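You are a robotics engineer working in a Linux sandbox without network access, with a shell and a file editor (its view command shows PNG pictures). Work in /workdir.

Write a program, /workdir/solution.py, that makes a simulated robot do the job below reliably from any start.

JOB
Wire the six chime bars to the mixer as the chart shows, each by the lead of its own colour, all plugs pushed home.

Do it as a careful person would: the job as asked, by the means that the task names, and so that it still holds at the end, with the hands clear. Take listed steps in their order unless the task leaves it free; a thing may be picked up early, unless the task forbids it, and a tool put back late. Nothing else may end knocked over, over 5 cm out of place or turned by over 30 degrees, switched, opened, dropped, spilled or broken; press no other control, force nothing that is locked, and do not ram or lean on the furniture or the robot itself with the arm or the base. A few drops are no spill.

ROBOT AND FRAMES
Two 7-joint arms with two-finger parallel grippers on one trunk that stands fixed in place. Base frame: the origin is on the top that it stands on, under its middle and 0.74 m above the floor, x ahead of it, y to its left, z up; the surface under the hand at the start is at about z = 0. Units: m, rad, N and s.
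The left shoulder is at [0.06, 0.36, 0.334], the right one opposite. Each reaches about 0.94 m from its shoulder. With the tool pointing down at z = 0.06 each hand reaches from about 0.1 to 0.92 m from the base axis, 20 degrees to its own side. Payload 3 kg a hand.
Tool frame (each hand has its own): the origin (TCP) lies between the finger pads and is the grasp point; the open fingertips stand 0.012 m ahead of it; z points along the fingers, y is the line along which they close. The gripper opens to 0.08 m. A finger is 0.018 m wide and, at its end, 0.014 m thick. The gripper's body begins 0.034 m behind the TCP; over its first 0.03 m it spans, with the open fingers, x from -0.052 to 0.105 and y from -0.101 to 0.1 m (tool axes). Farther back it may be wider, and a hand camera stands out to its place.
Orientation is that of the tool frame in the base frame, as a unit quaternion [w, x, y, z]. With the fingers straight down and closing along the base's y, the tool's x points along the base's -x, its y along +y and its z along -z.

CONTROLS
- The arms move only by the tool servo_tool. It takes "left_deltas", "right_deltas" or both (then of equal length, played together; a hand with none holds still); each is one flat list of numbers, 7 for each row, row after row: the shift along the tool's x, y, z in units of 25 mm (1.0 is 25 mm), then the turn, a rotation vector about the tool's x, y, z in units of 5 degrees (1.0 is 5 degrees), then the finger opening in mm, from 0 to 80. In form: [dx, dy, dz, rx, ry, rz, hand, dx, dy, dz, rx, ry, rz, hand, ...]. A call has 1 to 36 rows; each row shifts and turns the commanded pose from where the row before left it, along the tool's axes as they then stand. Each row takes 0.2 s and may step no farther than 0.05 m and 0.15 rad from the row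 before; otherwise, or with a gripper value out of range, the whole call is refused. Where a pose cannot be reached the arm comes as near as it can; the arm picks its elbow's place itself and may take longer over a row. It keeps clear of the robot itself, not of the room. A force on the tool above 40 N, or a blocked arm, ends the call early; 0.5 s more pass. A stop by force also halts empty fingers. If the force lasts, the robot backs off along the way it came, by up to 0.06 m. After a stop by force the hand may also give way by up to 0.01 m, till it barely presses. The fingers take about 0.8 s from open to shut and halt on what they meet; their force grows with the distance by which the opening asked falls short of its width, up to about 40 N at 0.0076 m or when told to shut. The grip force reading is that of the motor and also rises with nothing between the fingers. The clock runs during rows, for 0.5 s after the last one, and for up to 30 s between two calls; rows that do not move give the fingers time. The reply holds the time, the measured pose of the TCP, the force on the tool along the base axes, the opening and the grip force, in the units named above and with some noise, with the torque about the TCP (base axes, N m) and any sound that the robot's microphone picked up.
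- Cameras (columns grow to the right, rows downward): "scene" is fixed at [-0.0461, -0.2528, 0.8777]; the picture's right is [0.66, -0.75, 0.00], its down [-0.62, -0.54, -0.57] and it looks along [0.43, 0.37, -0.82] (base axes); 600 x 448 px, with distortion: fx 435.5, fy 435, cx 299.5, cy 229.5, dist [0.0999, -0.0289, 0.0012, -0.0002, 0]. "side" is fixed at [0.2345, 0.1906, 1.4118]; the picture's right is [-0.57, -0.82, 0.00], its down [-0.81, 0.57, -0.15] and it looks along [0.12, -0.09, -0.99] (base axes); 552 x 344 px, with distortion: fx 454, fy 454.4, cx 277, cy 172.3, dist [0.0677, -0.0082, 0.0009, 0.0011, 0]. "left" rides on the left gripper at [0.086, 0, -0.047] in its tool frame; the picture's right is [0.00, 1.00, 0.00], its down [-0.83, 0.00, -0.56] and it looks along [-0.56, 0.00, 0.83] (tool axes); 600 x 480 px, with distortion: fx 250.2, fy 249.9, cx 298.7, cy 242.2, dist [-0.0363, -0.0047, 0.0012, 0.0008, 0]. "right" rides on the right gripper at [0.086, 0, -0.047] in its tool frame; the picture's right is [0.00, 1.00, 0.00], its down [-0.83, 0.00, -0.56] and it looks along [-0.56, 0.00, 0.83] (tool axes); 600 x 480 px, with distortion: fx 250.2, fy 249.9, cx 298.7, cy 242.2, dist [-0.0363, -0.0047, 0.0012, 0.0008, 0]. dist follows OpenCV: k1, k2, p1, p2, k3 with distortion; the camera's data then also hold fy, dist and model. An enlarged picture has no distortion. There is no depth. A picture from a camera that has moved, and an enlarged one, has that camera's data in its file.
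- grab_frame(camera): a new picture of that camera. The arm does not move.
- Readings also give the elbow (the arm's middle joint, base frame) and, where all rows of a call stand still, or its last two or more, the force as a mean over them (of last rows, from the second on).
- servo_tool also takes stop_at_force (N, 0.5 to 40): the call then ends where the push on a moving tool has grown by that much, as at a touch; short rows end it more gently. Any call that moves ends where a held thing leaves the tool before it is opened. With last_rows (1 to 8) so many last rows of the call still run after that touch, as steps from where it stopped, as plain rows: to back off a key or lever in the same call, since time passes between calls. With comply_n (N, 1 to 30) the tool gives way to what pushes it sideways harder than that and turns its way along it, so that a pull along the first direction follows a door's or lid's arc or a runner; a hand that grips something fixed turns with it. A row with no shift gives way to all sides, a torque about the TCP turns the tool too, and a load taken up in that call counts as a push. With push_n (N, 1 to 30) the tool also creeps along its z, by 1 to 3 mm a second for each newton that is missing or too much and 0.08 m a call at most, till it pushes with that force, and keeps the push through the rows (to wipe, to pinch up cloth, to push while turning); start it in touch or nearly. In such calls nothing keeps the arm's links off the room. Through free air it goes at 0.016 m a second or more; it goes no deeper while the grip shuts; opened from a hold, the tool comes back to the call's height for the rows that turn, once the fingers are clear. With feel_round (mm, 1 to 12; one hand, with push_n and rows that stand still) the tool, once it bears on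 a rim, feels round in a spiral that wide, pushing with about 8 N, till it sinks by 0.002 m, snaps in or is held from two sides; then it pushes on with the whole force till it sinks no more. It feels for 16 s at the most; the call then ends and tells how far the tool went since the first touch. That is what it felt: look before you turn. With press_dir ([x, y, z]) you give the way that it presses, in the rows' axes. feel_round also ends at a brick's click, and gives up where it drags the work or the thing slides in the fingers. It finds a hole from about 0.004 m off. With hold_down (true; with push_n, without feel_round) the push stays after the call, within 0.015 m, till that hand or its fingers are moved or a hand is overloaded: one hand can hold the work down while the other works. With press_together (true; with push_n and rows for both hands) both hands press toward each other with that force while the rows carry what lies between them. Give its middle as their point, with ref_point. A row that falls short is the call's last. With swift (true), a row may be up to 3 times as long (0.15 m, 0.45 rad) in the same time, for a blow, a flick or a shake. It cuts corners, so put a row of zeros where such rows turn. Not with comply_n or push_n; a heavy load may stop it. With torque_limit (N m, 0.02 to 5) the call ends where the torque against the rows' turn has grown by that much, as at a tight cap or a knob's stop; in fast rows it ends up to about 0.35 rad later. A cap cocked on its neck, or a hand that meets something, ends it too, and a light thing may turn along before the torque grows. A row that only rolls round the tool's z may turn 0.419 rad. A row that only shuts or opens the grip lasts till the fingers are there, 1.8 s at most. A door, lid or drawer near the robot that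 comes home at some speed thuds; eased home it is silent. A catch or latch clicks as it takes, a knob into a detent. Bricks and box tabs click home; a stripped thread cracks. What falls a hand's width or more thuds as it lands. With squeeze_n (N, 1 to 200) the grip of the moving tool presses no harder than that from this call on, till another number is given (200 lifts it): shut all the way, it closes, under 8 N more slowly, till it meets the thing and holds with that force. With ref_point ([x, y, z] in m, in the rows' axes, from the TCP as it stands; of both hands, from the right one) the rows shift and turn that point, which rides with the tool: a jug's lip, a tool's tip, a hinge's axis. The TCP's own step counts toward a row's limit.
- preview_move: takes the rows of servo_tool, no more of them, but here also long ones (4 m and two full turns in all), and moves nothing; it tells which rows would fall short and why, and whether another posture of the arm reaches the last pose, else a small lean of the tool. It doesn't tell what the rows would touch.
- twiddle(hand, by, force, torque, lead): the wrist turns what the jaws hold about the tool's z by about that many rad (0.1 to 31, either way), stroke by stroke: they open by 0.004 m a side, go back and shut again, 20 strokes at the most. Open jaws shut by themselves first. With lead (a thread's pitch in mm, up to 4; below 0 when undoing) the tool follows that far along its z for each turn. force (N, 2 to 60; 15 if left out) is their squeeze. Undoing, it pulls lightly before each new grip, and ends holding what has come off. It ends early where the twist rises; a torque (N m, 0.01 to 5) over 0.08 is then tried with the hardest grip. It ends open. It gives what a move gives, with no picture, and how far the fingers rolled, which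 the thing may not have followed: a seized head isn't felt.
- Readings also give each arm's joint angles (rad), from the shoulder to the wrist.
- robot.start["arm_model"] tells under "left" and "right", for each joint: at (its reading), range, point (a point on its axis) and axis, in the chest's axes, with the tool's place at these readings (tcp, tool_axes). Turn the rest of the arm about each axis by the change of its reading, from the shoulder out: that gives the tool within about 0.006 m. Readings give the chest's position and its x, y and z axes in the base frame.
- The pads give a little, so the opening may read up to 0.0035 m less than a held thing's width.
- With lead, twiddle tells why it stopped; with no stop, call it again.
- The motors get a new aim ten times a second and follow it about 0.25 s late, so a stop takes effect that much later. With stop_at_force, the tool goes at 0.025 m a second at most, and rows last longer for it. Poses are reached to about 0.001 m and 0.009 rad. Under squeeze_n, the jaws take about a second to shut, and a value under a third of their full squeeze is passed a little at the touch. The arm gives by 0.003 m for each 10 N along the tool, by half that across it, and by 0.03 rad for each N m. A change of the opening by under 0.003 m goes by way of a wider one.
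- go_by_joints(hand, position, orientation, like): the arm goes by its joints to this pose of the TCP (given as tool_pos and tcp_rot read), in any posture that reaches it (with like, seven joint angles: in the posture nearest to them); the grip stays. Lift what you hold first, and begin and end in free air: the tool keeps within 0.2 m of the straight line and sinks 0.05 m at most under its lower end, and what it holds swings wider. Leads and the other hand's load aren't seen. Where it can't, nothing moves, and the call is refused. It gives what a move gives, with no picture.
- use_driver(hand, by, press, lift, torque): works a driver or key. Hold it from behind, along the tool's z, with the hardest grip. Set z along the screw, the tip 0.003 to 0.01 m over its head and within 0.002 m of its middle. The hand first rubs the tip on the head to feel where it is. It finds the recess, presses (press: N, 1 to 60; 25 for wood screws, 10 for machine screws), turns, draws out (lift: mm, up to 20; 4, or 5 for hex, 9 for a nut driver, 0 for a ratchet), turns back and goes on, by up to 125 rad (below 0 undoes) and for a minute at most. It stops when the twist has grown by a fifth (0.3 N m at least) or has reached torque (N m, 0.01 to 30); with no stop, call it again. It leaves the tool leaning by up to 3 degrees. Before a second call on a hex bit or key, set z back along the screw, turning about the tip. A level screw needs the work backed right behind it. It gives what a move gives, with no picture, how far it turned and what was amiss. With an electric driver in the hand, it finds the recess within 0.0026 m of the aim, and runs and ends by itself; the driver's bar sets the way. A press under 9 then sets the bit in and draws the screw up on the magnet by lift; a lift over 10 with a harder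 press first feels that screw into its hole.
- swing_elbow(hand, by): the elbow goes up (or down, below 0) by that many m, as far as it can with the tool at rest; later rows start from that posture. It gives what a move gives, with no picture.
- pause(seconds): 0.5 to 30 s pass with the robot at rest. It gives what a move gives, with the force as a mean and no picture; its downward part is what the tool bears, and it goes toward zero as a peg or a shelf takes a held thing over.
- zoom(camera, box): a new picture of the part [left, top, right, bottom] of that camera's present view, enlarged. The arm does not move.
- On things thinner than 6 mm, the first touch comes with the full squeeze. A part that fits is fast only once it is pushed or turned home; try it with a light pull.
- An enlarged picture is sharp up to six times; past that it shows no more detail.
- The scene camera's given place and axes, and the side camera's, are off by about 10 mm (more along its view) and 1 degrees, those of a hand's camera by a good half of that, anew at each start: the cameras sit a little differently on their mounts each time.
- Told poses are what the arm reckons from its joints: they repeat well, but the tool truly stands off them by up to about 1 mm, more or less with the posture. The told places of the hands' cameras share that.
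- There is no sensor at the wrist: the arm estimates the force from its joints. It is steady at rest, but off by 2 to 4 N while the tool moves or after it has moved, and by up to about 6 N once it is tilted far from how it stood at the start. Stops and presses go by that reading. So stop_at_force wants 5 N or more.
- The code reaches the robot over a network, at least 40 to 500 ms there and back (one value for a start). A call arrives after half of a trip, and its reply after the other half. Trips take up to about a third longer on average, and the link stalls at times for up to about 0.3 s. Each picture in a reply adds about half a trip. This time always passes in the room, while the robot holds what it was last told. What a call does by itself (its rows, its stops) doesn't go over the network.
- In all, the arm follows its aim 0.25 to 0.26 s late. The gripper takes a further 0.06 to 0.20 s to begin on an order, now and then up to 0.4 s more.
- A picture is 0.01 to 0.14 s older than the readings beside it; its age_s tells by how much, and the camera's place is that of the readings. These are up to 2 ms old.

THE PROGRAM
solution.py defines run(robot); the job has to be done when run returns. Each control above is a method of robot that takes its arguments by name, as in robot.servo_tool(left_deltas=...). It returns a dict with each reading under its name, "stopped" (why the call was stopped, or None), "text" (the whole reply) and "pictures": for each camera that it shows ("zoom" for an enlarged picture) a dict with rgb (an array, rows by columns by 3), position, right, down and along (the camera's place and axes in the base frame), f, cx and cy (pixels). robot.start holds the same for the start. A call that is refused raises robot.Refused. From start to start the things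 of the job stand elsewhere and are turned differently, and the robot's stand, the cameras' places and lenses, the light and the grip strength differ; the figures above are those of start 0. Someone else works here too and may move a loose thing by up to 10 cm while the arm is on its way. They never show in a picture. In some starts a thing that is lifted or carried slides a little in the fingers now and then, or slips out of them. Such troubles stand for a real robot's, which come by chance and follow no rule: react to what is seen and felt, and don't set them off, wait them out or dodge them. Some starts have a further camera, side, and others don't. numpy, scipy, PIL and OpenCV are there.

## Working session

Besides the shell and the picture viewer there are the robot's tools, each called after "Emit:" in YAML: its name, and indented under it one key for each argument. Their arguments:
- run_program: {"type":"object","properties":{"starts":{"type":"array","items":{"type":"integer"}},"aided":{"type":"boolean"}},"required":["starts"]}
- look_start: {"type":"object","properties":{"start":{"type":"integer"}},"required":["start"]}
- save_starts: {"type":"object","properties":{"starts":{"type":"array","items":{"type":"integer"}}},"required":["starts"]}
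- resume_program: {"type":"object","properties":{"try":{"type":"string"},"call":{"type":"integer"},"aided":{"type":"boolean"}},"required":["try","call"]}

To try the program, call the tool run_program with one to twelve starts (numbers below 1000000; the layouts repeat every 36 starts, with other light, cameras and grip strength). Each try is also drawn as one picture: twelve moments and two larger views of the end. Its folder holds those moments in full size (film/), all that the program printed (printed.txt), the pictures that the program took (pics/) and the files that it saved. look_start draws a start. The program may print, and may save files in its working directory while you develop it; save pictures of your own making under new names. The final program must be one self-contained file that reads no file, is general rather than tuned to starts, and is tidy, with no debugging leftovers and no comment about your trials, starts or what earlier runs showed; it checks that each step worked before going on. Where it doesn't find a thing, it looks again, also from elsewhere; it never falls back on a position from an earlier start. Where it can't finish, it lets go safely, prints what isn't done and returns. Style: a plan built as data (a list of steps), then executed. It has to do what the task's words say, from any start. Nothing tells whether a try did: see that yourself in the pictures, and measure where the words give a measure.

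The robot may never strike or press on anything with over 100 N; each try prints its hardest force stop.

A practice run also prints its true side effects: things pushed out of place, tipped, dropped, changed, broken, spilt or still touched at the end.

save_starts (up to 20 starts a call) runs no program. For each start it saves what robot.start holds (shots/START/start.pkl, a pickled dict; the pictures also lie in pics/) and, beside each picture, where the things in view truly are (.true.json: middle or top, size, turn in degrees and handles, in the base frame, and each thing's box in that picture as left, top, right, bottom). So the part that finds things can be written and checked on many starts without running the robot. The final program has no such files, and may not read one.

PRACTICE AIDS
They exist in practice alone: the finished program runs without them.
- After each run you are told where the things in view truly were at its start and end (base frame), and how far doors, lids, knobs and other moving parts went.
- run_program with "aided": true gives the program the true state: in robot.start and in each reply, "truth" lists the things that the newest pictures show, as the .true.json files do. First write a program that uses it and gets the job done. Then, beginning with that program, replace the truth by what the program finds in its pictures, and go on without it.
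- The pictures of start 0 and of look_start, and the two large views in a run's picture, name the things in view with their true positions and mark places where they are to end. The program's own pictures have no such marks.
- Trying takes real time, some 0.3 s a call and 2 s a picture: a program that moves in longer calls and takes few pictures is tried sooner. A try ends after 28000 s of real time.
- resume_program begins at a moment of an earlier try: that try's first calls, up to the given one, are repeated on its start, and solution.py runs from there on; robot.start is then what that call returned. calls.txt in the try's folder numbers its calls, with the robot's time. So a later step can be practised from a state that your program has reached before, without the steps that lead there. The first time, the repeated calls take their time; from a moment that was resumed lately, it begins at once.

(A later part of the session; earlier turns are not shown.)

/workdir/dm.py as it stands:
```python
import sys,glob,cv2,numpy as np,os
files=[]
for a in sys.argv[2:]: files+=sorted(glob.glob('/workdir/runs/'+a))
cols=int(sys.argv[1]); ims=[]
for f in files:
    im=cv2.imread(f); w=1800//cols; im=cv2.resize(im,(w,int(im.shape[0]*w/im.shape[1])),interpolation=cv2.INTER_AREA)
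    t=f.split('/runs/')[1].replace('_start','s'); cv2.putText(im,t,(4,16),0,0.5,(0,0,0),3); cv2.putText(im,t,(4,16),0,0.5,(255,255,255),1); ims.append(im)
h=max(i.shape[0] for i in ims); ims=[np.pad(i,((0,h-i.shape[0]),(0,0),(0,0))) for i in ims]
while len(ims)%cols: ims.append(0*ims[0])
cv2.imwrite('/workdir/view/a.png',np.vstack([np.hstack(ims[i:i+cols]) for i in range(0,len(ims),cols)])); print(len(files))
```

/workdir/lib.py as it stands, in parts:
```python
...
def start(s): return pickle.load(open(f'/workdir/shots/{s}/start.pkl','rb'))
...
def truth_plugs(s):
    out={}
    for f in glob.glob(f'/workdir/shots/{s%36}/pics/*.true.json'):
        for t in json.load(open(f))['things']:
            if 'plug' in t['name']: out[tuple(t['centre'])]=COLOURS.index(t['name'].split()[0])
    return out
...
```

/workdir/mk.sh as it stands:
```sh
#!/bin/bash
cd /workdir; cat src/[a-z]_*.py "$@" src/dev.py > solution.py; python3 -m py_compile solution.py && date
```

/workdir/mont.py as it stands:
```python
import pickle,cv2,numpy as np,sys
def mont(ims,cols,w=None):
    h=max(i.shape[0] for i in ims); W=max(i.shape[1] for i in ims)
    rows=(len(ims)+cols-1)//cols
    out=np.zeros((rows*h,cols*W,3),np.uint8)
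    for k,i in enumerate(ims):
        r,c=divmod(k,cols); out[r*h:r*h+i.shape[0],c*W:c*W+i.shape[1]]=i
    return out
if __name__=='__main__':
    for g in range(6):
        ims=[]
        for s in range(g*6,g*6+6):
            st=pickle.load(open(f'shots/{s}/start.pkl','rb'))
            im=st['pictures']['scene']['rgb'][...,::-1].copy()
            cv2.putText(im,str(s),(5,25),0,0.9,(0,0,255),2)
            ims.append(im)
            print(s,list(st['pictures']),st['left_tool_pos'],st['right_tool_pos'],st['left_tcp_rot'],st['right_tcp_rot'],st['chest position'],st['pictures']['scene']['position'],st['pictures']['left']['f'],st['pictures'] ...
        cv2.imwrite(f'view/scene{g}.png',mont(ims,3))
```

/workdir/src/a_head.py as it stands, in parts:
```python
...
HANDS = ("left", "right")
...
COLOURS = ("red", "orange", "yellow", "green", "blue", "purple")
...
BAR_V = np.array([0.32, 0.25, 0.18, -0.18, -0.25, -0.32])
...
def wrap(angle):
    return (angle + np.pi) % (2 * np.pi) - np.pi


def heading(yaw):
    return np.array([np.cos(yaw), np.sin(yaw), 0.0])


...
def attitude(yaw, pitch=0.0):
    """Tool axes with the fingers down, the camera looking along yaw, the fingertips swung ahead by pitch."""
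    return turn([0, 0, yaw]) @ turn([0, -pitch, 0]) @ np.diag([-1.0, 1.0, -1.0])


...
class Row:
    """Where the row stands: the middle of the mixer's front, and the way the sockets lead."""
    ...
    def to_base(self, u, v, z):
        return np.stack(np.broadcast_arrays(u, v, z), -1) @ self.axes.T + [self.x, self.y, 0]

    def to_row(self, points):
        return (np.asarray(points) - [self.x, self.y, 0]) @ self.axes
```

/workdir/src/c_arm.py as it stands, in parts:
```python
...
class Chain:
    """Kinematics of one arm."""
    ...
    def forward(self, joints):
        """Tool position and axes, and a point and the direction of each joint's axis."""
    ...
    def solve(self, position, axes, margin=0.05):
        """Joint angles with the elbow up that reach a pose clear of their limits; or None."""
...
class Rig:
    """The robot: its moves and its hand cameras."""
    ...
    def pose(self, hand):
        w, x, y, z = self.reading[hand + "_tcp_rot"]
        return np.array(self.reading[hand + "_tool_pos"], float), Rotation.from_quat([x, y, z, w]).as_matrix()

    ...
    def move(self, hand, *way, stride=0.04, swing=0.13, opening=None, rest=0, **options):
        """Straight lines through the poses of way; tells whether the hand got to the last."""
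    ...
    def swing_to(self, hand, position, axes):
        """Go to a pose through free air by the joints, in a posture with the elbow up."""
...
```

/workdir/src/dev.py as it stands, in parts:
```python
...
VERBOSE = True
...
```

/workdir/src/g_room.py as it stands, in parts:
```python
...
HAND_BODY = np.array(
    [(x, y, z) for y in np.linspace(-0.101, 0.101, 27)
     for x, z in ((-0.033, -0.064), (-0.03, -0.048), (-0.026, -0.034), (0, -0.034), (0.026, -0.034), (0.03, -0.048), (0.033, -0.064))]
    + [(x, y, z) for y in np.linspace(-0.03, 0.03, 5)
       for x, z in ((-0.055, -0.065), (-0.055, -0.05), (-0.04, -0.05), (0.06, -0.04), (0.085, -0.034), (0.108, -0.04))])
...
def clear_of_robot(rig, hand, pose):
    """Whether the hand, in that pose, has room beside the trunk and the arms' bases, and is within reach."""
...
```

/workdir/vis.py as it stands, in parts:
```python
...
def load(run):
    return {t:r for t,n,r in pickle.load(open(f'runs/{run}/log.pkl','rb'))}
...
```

View /workdir/view/a.png

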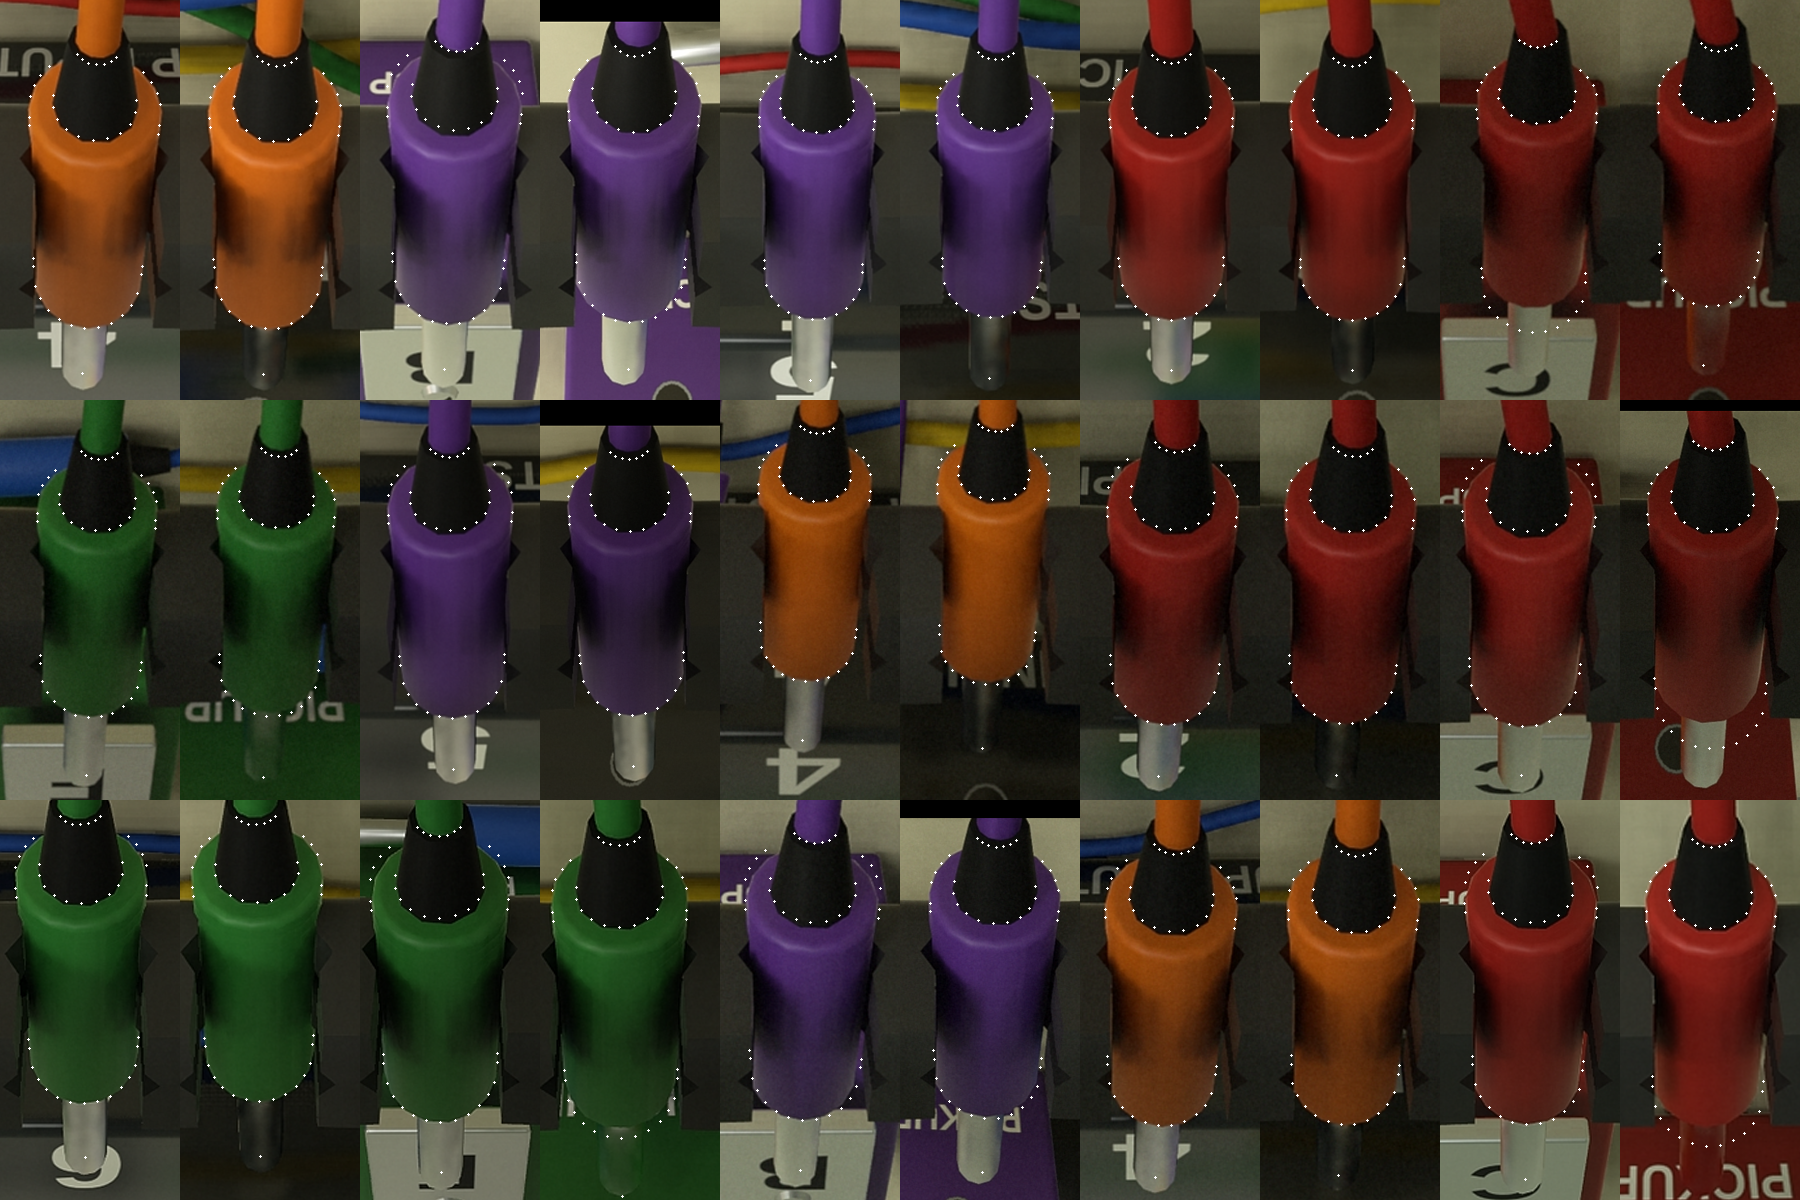

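```bash
cd /workdir && ./py - <<'E'
from lib import *
st=start(0)
ch=Chain(st['arm_model']['left'],np.array(st['chest position']),st['chest axes'])
print(ch.low,ch.high); print(np.round(ch.spins,2))
for z in (0.014,0.04,0.07,0.1,0.14,0.19,0.25,0.3,0.4):
    out=[]
    for m in (0.05,0.01):
      for r in np.arange(0.1,0.4,0.005):
        if ch.solve(np.array([0.06+r,0.36,z]),attitude(1.2),m) is not None: out.append(round(r,3)); break
    print(z,out)
for q in ([0,-0.5,0,1.5,0,1.0,0],[0,-0.6,0,1.2,0,0.8,0],[0,-0.3,0,0.9,0,0.8,0],[0,-0.7,0,1.6,0,0.6,0],[0,-0.4,0,1.2,0,1.3,0]):
    at,ax,pts,_=ch.forward(np.array(q,float)); print(q,np.round(at,2),np.round(ax[:,2],2),np.round(pts[[3,5,6]][:,[0,2]],2).tolist())
E
```

```text
[-2.86234 -1.72788 -2.86234  0.10472 -2.86234 -0.57596 -3.64774] [2.86234 1.72788 2.86234 3.03687 2.86234 3.12414 2.07694]
[[ 0.    0.   -1.  ]
 [ 0.05  1.    0.  ]
 [ 0.23 -0.01 -0.97]
 [ 0.05  1.    0.  ]
 [-0.87  0.04  0.5 ]
 [ 0.05  1.   -0.  ]
 [ 0.    0.    1.  ]]
0.014 [np.float64(0.23), np.float64(0.23)]
0.04 [np.float64(0.265), np.float64(0.245)]
0.07 [np.float64(0.295), np.float64(0.3)]
0.1 [np.float64(0.295), np.float64(0.275)]
0.14 [np.float64(0.285), np.float64(0.27)]
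0.19 [np.float64(0.265), np.float64(0.25)]
0.25 [np.float64(0.24), np.float64(0.225)]
0.3 [np.float64(0.2), np.float64(0.18)]
0.4 [np.float64(0.1), np.float64(0.1)]
[0, -0.5, 0, 1.5, 0, 1.0, 0] [0.48 0.36 0.92] [ 0.91  0.   -0.42] [[-0.02, 0.65], [0.26, 0.93], [0.39, 0.96]]
[0, -0.6, 0, 1.2, 0, 0.8, 0] [0.29 0.36 1.13] [0.99 0.   0.17] [[-0.05, 0.64], [0.1, 1.0], [0.19, 1.11]]
[0, -0.3, 0, 0.9, 0, 0.8, 0] [0.38 0.36 1.15] [0.99 0.   0.17] [[0.05, 0.66], [0.19, 1.02], [0.28, 1.13]]
[0, -0.7, 0, 1.6, 0, 0.6, 0] [0.37 0.36 1.03] [1.   0.   0.07] [[-0.08, 0.63], [0.17, 0.93], [0.27, 1.03]]
[0, -0.4, 0, 1.2, 0, 1.3, 0] [0.45 0.36 0.96] [ 0.86  0.   -0.5 ] [[0.01, 0.66], [0.23, 0.98], [0.37, 1.01]]
```

```bash
cd /workdir && cat > exp/e8.py <<'E'
VERB=False
def run(robot):
    global VERBOSE; VERBOSE=False
    rig=Rig(robot)
    for h in HANDS:
        at,ax=rig.pose(h); rig.move(h,(np.r_[at[:2],0.42],ax))
    ch=rig.chain['right']
    q=np.array([0.0,-0.6,0,1.3,0,1.0,0]); at,ax,_,_=ch.forward(q)
    x,y,z,w=Rotation.from_matrix(ax).as_quat()
    r=robot.go_by_joints(hand='right',position=at.tolist(),orientation=[float(k) for k in (w,x,y,z)],like=q.tolist()); print(r['clock'],r['right_joint angles'])
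    def prev(way):
        rows=rig.rows('left',way,0.12,0.5)
        r=robot.preview_move(left_deltas=[float(v) for row in rows for v in row])
        return r['text']
    first=True
    for yaw,ys,start in ((-1.57,(-0.1,-0.15,-0.2,-0.25,-0.3,-0.35,-0.4,-0.45,-0.5),(0.35,-0.1,0.25)),(1.57,(0.05,0.1,0.15,0.2,0.25,0.3,0.35,0.4,0.45,0.5,0.55),(0.38,0.2,0.25))):
        print(rig.swing_to('left',np.array(start),attitude(yaw)),ys)
        for x in (0.12,0.15,0.18,0.21,0.24,0.27,0.3,0.33,0.36):
            line=''
            for y in ys:
                t=prev([(np.array([x,y,0.1]),attitude(yaw)),(np.array([x,y,0.014]),attitude(yaw))])
                if first: print(t); first=False
                c='O' if 'other arm' in t else 'S' if 'itself' in t or 'trunk' in t or 'body' in t else 'x' if 'short' in t and 'by' in t else '.'
                mine=all(rig.chain['left'].solve(np.array([x,y,z]),attitude(yaw)) is not None for z in (0.1,0.06,0.014))
                line+=' '+c+('k' if not mine else '.')+('c' if not clear_of_robot(rig,'left',(np.array([x,y,0.014]),attitude(yaw))) else '.')
                open('prev.txt','a').write('%s %s %s\n'%(x,y,t.replace('\n',' | ')))
            print(x,line)
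E
./mk.sh exp/e8.py
```

```text
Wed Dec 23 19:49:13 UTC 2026
```

Emit:
run_program:
  starts: [9]

```text
start 9: the program ran to its end; ended at 39 s after 185 calls; force stops 0; side effects: none; picture: runs/011_start9/film.png
truly, at the start (base frame, m): red pickup lead middle [0.318, 0.03, 0.003]; red jack plug middle [0.32, 0.268, 0.007], turned 177.0 degrees; red jack plug middle [0.316, -0.208, 0.007], turned 174.0 degrees; orange pickup lead middle [0.163, -0.038, 0.003]; orange jack plug middle [0.138, 0.198, 0.007], turned 172.0 degrees; orange jack plug middle [0.188, -0.275, 0.007], turned 11.0 degrees; yellow pickup lead middle [0.424, -0.005, 0.003]; yellow jack plug middle [0.43, 0.233, 0.007], turned 176.0 degrees; yellow jack plug middle [0.418, -0.243, 0.007], turned 172.0 degrees; green pickup lead middle [0.282, -0.012, 0.003]; green jack plug middle [0.282, -0.25, 0.007], turned 11.0 degrees; green jack plug middle [0.282, 0.226, 0.007], turned 5.0 degrees; blue pickup lead middle [0.367, -0.087, 0.003]; blue jack plug middle [0.379, -0.325, 0.007], turned 16.0 degrees; blue jack plug middle [0.355, 0.15, 0.007], turned 175.0 degrees; purple pickup lead middle [0.244, -0.024, 0.003]
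truly, at the end (base frame, m): red pickup lead middle [0.318, 0.03, 0.003]; red jack plug middle [0.32, 0.268, 0.007], turned 177.0 degrees; red jack plug middle [0.316, -0.208, 0.007], turned 174.0 degrees; orange pickup lead middle [0.163, -0.038, 0.003]; orange jack plug middle [0.138, 0.198, 0.007], turned 172.0 degrees; orange jack plug middle [0.188, -0.275, 0.007], turned 11.0 degrees; yellow pickup lead middle [0.424, -0.005, 0.003]; yellow jack plug middle [0.43, 0.233, 0.007], turned 176.0 degrees; yellow jack plug middle [0.418, -0.243, 0.007], turned 172.0 degrees; green pickup lead middle [0.282, -0.012, 0.003]; green jack plug middle [0.282, -0.25, 0.007], turned 11.0 degrees; green jack plug middle [0.282, 0.226, 0.007], turned 5.0 degrees; blue pickup lead middle [0.367, -0.087, 0.003]; blue jack plug middle [0.379, -0.325, 0.007], turned 16.0 degrees; blue jack plug middle [0.355, 0.15, 0.007], turned 175.0 degrees; purple pickup lead middle [0.244, -0.024, 0.003]
4.9 [0.002, -0.599, 0.0, 1.297, 0.002, 1.004, -0.003]
True (-0.1, -0.15, -0.2, -0.25, -0.3, -0.35, -0.4, -0.45, -0.5)
every row is in reach
0.12  ..c ... O.. O.c O.c S.c O.c Okc Okc
0.15  ... ... ... O.c S.c S.c O.c Okc Okc
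0.18  ... ... ... O.c S.c O.c O.c Okc Okc
0.21  ... ... ... ..c S.c S.c O.c Okc Okc
0.24  ... ... ... ... O.c S.c S.c Okc Okc
0.27  ... ... ... ... ... ... ... xkc xkc
0.3  ... ... ... ... ... ... ... xkc xkc
0.33  ... ... ... ... ... ... xkc xkc xkc
0.36  ... ... ... ... ... ... xkc xkc xkc
True (0.05, 0.1, 0.15, 0.2, 0.25, 0.3, 0.35, 0.4, 0.45, 0.5, 0.55)
0.12  S.c Skc xkc xkc xkc xkc xkc xkc Skc Skc Skc
0.15  S.c .k. xkc xkc xkc xkc xkc Skc xkc Skc Skc
0.18  ... .k. xkc xkc xkc xkc xkc Skc Skc Skc Skc
0.21  ... ... .k. xkc xkc xkc Skc xkc Skc Skc Skc
0.24  .k. ... .k. xkc xkc xkc Skc xkc Skc Skc Sk.
0.27  .k. ... .k. .k. xkc Skc xkc Skc Skc Sk. Sk.
0.3  ... .k. .k. .k. .k. xkc Skc Skc Sk. .k. .k.
0.33  ... .k. ... ... .k. .k. .k. .k. .k. ... ...
0.36  ... ... .k. ... ... .k. .k. ... .k. ... ...
real time 51, in calls 50
```

```bash
cd /workdir && ./py - <<'E'
from lib import *
rows=pickle.load(open('rows.pkl','rb'))
sh={'L':np.array([0.06,0.36]),'R':np.array([0.06,-0.36])}
def ok(h,p,yaw):
    body=(np.r_[p,0]+HAND_BODY@attitude(yaw).T)[:,:2]
    r=np.linalg.norm(p-sh[h])
    az=np.arctan2(*(p-sh[h])[::-1]); rho=np.degrees(wrap((yaw-az)))*(1 if h=='L' else -1)
    return 0.265<r<0.785 and all(np.linalg.norm(body-s,axis=1).min()>0.095 and np.linalg.norm(p-s)>0.185 for s in sh.values()) and np.linalg.norm(body,axis=1).min()>0.065 and rho<160
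for s in range(36):
    st=start(s); row=Row(*rows[s]); 
    T=truth_plugs(s); out=[]
    for c,k in sorted(T.items(),key=lambda a:a[1]):
        c=np.array(c); u,v,_=row.to_row(c); o=[row.to_row(np.array(q))[1] for q,kk in T.items() if kk==k]
        sg=1 if v>np.mean(o) else -1
        yaw=row.yaw+sg*np.pi/2; p=(c-0.0155*heading(yaw))[:2]
        hs=''.join(h for h in 'LR' if ok(h,p,yaw))
        if u<-0.1 and not hs: out.append('%s%+d(%.2f,%.2f)DEAD'%(COLOURS[k][0],sg,*p))
        elif u<-0.1 and len(hs)==1 and (hs=='R')==(sg>0) and ((k<3)==(sg>0)):
            sp=row.to_base(-0.0225,BAR_V[k],0)[:2]
            if np.linalg.norm(sp-sh[hs])>0.785: out.append('%s%+d handover'%(COLOURS[k][0],sg))
    print(s,np.round(rows[s],2),out)
E
```

```text
0 [0.45 0.1  0.03] ['o+1(0.30,0.45)DEAD']
1 [0.4  0.05 0.  ] ['r+1(0.23,0.37)DEAD', 'o+1(0.16,0.23)DEAD', 'o-1(0.15,-0.21)DEAD']
2 [ 0.46 -0.    0.01] ['o-1(0.22,-0.34)DEAD']
3 [ 0.45 -0.14 -0.01] ['r-1(0.31,-0.40)DEAD', 'o-1(0.19,-0.37)DEAD']
4 [0.45 0.1  0.01] ['r+1 handover', 'o+1(0.13,0.20)DEAD']
5 [0.48 0.02 0.  ] ['o+1(0.14,0.24)DEAD']
6 [ 0.45 -0.01  0.01] ['o+1(0.20,0.24)DEAD', 'o-1(0.14,-0.20)DEAD']
7 [ 0.48  0.09 -0.8 ] []
8 [ 0.47  0.13 -0.76] ['o-1(0.17,0.21)DEAD']
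9 [ 0.46  0.01 -0.01] ['o-1(0.19,-0.26)DEAD']
10 [ 0.46  0.02 -0.01] ['o-1(0.19,-0.24)DEAD']
11 [ 0.45 -0.    0.  ] ['o+1(0.18,0.24)DEAD']
12 [0.48 0.08 0.01] ['r+1(0.31,0.44)DEAD', 'o+1 handover', 'o-1(0.18,-0.27)DEAD', 'g+1(0.20,0.37)DEAD']
13 [ 0.42 -0.    0.  ] ['o+1(0.16,0.22)DEAD', 'o-1(0.12,-0.22)DEAD']
14 [ 0.48  0.01 -0.01] ['o-1(0.21,-0.30)DEAD']
15 [ 0.48 -0.05  0.02] ['o-1(0.19,-0.25)DEAD']
16 [ 0.45 -0.09  0.01] ['b-1 handover']
17 [0.47 0.01 0.  ] ['o-1(0.20,-0.25)DEAD']
18 [0.46 0.1  0.  ] ['r+1 handover', 'o+1(0.21,0.27)DEAD']
19 [ 0.46 -0.11  0.  ] ['o+1(0.19,0.24)DEAD']
20 [ 0.42 -0.05 -0.01] ['o+1(0.15,0.25)DEAD', 'o-1(0.11,-0.20)DEAD', 'g-1(0.19,-0.37)DEAD']
21 [ 0.47 -0.01  0.01] ['o+1(0.20,0.26)DEAD', 'g+1(0.23,0.34)DEAD']
22 [0.47 0.01 0.01] ['r+1 handover', 'o-1(0.23,-0.31)DEAD']
23 [ 0.47  0.07 -0.01] ['o+1 handover', 'o-1(0.16,-0.21)DEAD']
24 [ 0.43 -0.2   0.01] ['o+1(0.14,0.07)DEAD', 'o-1(0.19,-0.37)DEAD', 'g-1 handover']
25 [0.46 0.08 0.01] ['r+1 handover', 'o+1 handover']
26 [ 0.47 -0.11  0.01] ['g-1(0.29,-0.40)DEAD']
27 [ 0.44 -0.12  0.01] ['o-1(0.16,-0.21)DEAD', 'g-1(0.31,-0.40)DEAD']
28 [ 0.45 -0.05  0.01] ['o-1(0.17,-0.23)DEAD']
29 [ 0.46 -0.01  0.01] ['o+1(0.14,0.21)DEAD']
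30 [ 0.42 -0.04  0.01] ['o+1(0.13,0.24)DEAD', 'o-1(0.13,-0.21)DEAD']
31 [ 0.46 -0.09  0.  ] ['o+1(0.15,0.21)DEAD']
32 [0.46 0.11 0.03] ['r+1(0.31,0.42)DEAD', 'o+1 handover']
33 [ 0.47 -0.11  0.  ] ['o+1(0.15,0.02)DEAD', 'o-1(0.20,-0.42)DEAD', 'g-1(0.27,-0.41)DEAD']
34 [ 0.41 -0.    0.01] ['o+1(0.15,0.22)DEAD', 'o-1(0.10,-0.23)DEAD']
35 [0.47 0.01 0.01] ['o+1(0.17,0.23)DEAD', 'o-1(0.16,-0.21)DEAD']
```

```bash
cd /workdir && grep -E "^0.1[258] -0.2|^0.24 -0.3 |^0.3 0.45|^0.27 -0.45" runs/011_start9/prev.txt | cut -c1-230; python3 dm.py 3 '010_start9/map*.png' '010_start18/map*.png' | tail -1; ls runs/010_start9/film
```

```text
0.12 -0.2 left hand would fall short: row 3, 4 (row 3: the arm would meet the other arm; short by 0.011 m and 0.0 rad; another posture of the arm reaches the last pose)
0.12 -0.25 left hand would fall short: row 3, 4 (row 3: the arm would meet the other arm; short by 0.046 m and 0.0 rad; no clear posture reaches the last pose from here)
0.15 -0.2 every row is in reach
0.15 -0.25 left hand would fall short: row 3, 4 (row 3: the arm would meet the other arm; short by 0.024 m and 0.0 rad; no clear posture reaches the last pose from here; it does with the tool turned by [-0.524, 0.0, 0.0] rad about
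0.18 -0.2 every row is in reach
0.18 -0.25 left hand would fall short: row 3, 4 (row 3: the arm would meet the other arm; short by 0.011 m and 0.0 rad; no clear posture reaches the last pose from here; it does with the tool turned by [-0.262, 0.0, 0.0] rad about
0.24 -0.3 left hand would fall short: row 3, 4 (row 3: the arm would meet the other arm; short by 0.023 m and 0.0 rad; no clear posture reaches the last pose from here; it does with the tool turned by [0.0, 0.262, 0.0] rad about t
0.27 -0.45 left hand would fall short: row 4, 5 (row 4: the arm is stretched; short by 0.037 m and 0.0 rad; no clear posture reaches the last pose from here)
0.3 0.45 left hand would fall short: row 3, 4 (row 3: the arm would meet the robot's body; short by 0.095 m and 0.0 rad; another posture of the arm reaches the last pose)
16
00_0s.png
01_18s.png
02_39s.png
03_57s.png
04_80s.png
05_100s.png
06_112s.png
07_136s.png
08_184s.png
09_224s.png
10_274s.png
11_324s.png
```

View /workdir/view/a.png

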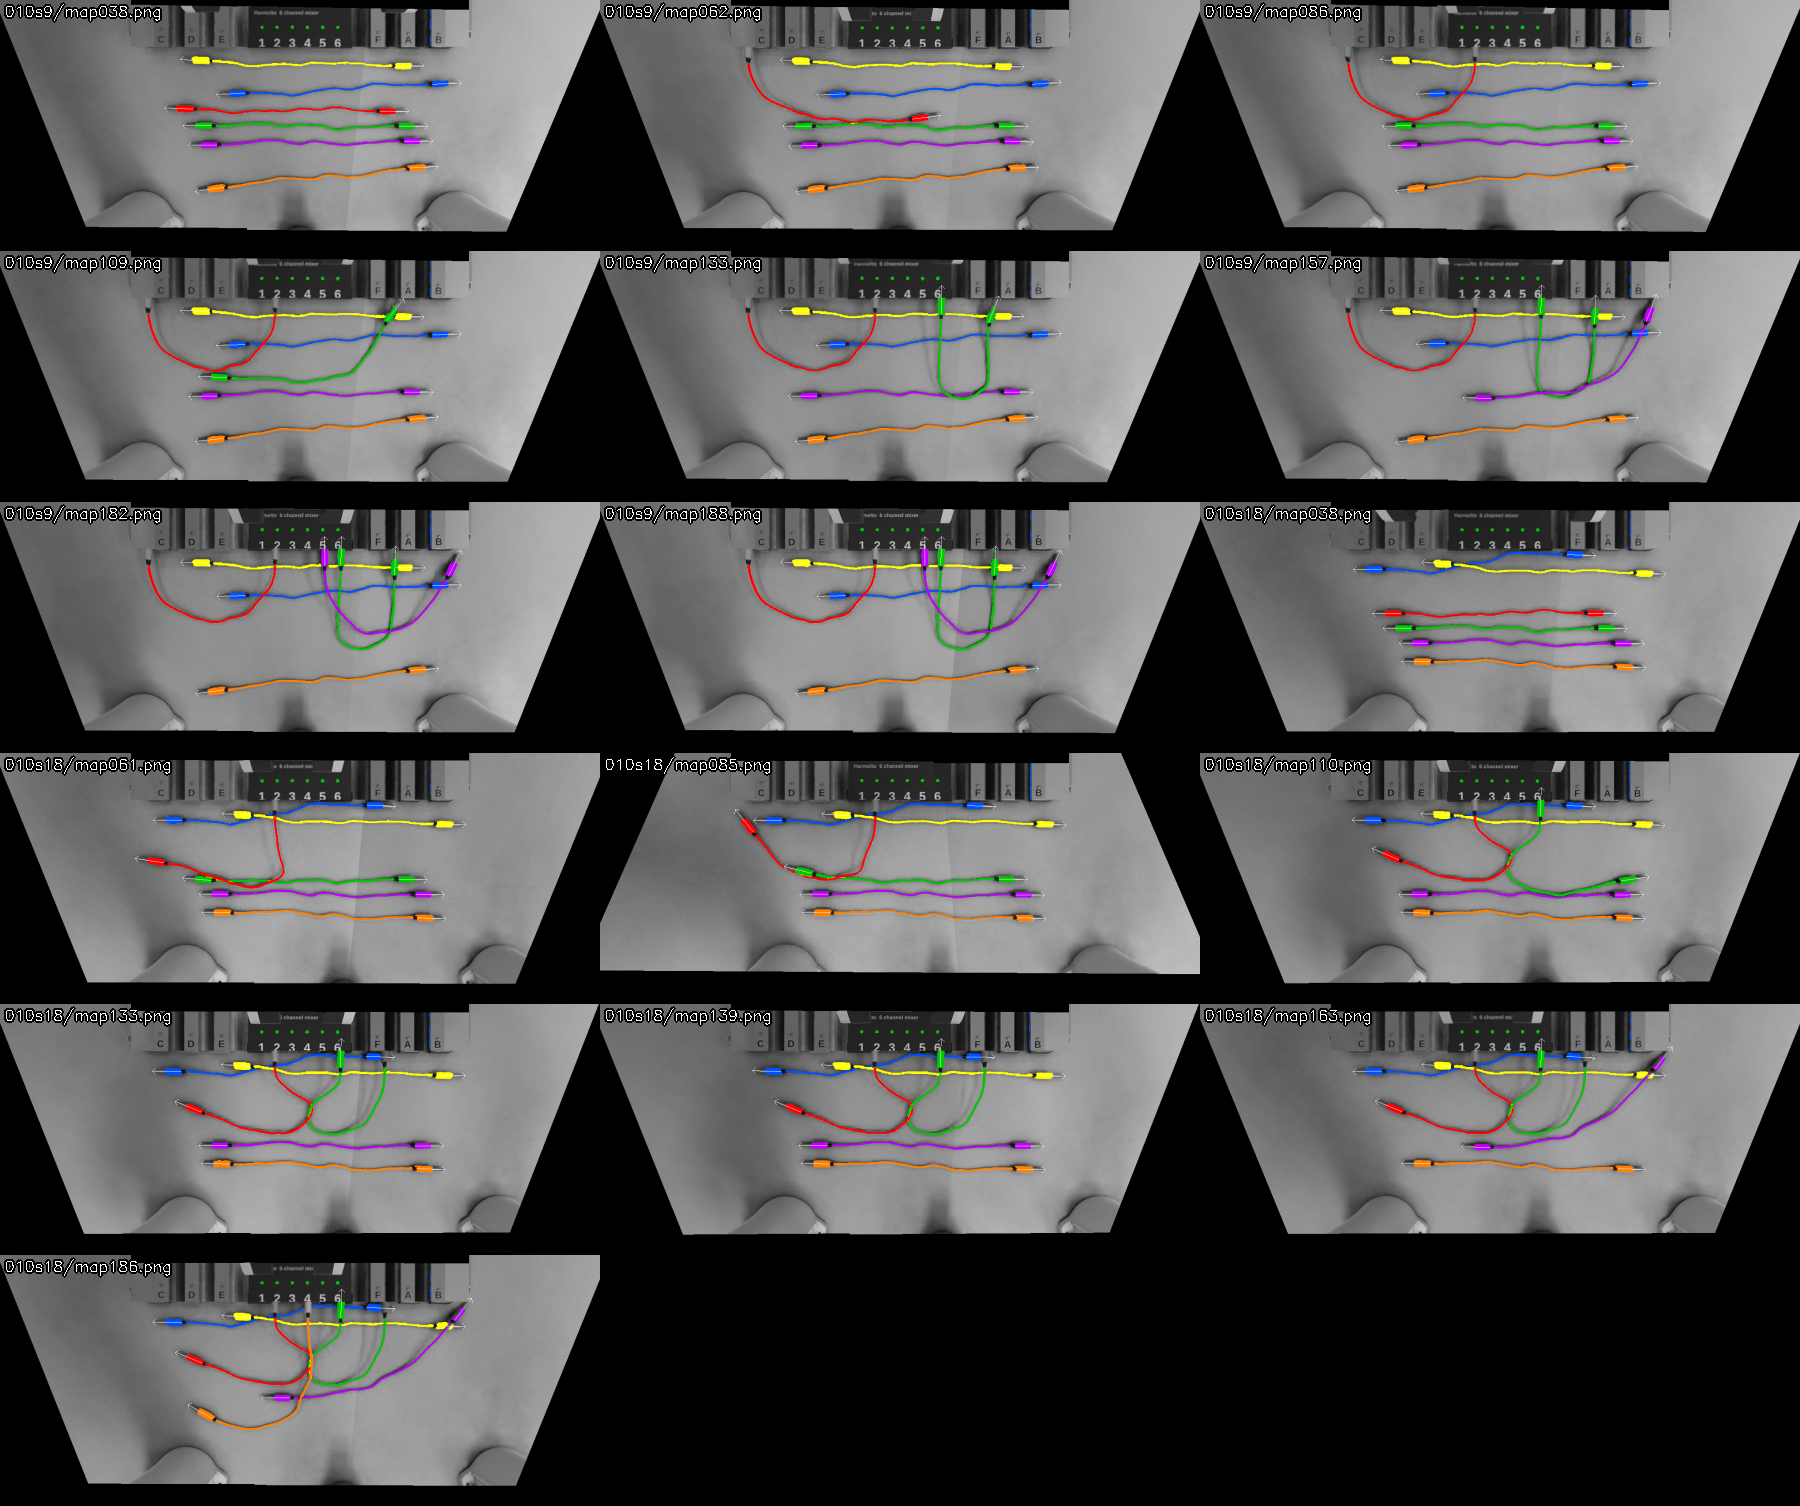

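```bash
cd /workdir && ./py - <<'E'
from lib import *
st=start(0)
for h in HANDS:
    ch=Chain(st['arm_model'][h],np.array(st['chest position']),st['chest axes']); print(h,ch.low[6],ch.high[6],ch.spins[0],ch.points[0])
    for z,r,p in ((0.8,0.33,0.9),(0.8,0.3,0.7),(0.85,0.33,0.9),(0.75,0.3,0.6)):
        q=ch.solve(ch.points[0]*[1,1,0]+[r,0,z],attitude(0,p))
        print(z,r,p,None if q is None else (np.round(q,2),np.round(ch.forward(q)[2][[3,5]][:,[0,2]],2).tolist()))
E
```

```text
left -3.64774 2.07694 [ 0.  0. -1.] [0.0601 0.3599 0.334 ]
0.8 0.33 0.9 (array([-0.  , -0.86,  0.  ,  1.93,  0.  ,  1.17, -0.  ]), [[-0.12, 0.6], [0.17, 0.86]])
0.8 0.3 0.7 (array([-0.  , -0.8 ,  0.  ,  1.76,  0.  ,  1.48, -0.  ]), [[-0.11, 0.61], [0.16, 0.9]])
0.85 0.33 0.9 (array([-0.  , -0.75,  0.  ,  1.71,  0.  ,  1.28, -0.  ]), [[-0.09, 0.62], [0.17, 0.91]])
0.75 0.3 0.6 (array([-0.  , -0.84,  0.  ,  1.88,  0.  ,  1.5 , -0.  ]), [[-0.12, 0.61], [0.17, 0.87]])
right -3.64774 2.07694 [0. 0. 1.] [ 0.0601 -0.3601  0.334 ]
0.8 0.33 0.9 (array([-0.  , -0.86,  0.  ,  1.93, -0.  ,  1.17,  0.  ]), [[-0.12, 0.6], [0.17, 0.86]])
0.8 0.3 0.7 (array([-0.  , -0.8 ,  0.  ,  1.76, -0.  ,  1.48,  0.  ]), [[-0.11, 0.61], [0.16, 0.9]])
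0.85 0.33 0.9 (array([ 0.  , -0.75,  0.  ,  1.71, -0.  ,  1.28,  0.  ]), [[-0.09, 0.62], [0.17, 0.91]])
0.75 0.3 0.6 (array([-0.  , -0.84,  0.  ,  1.88, -0.  ,  1.5 ,  0.  ]), [[-0.12, 0.61], [0.17, 0.87]])
```

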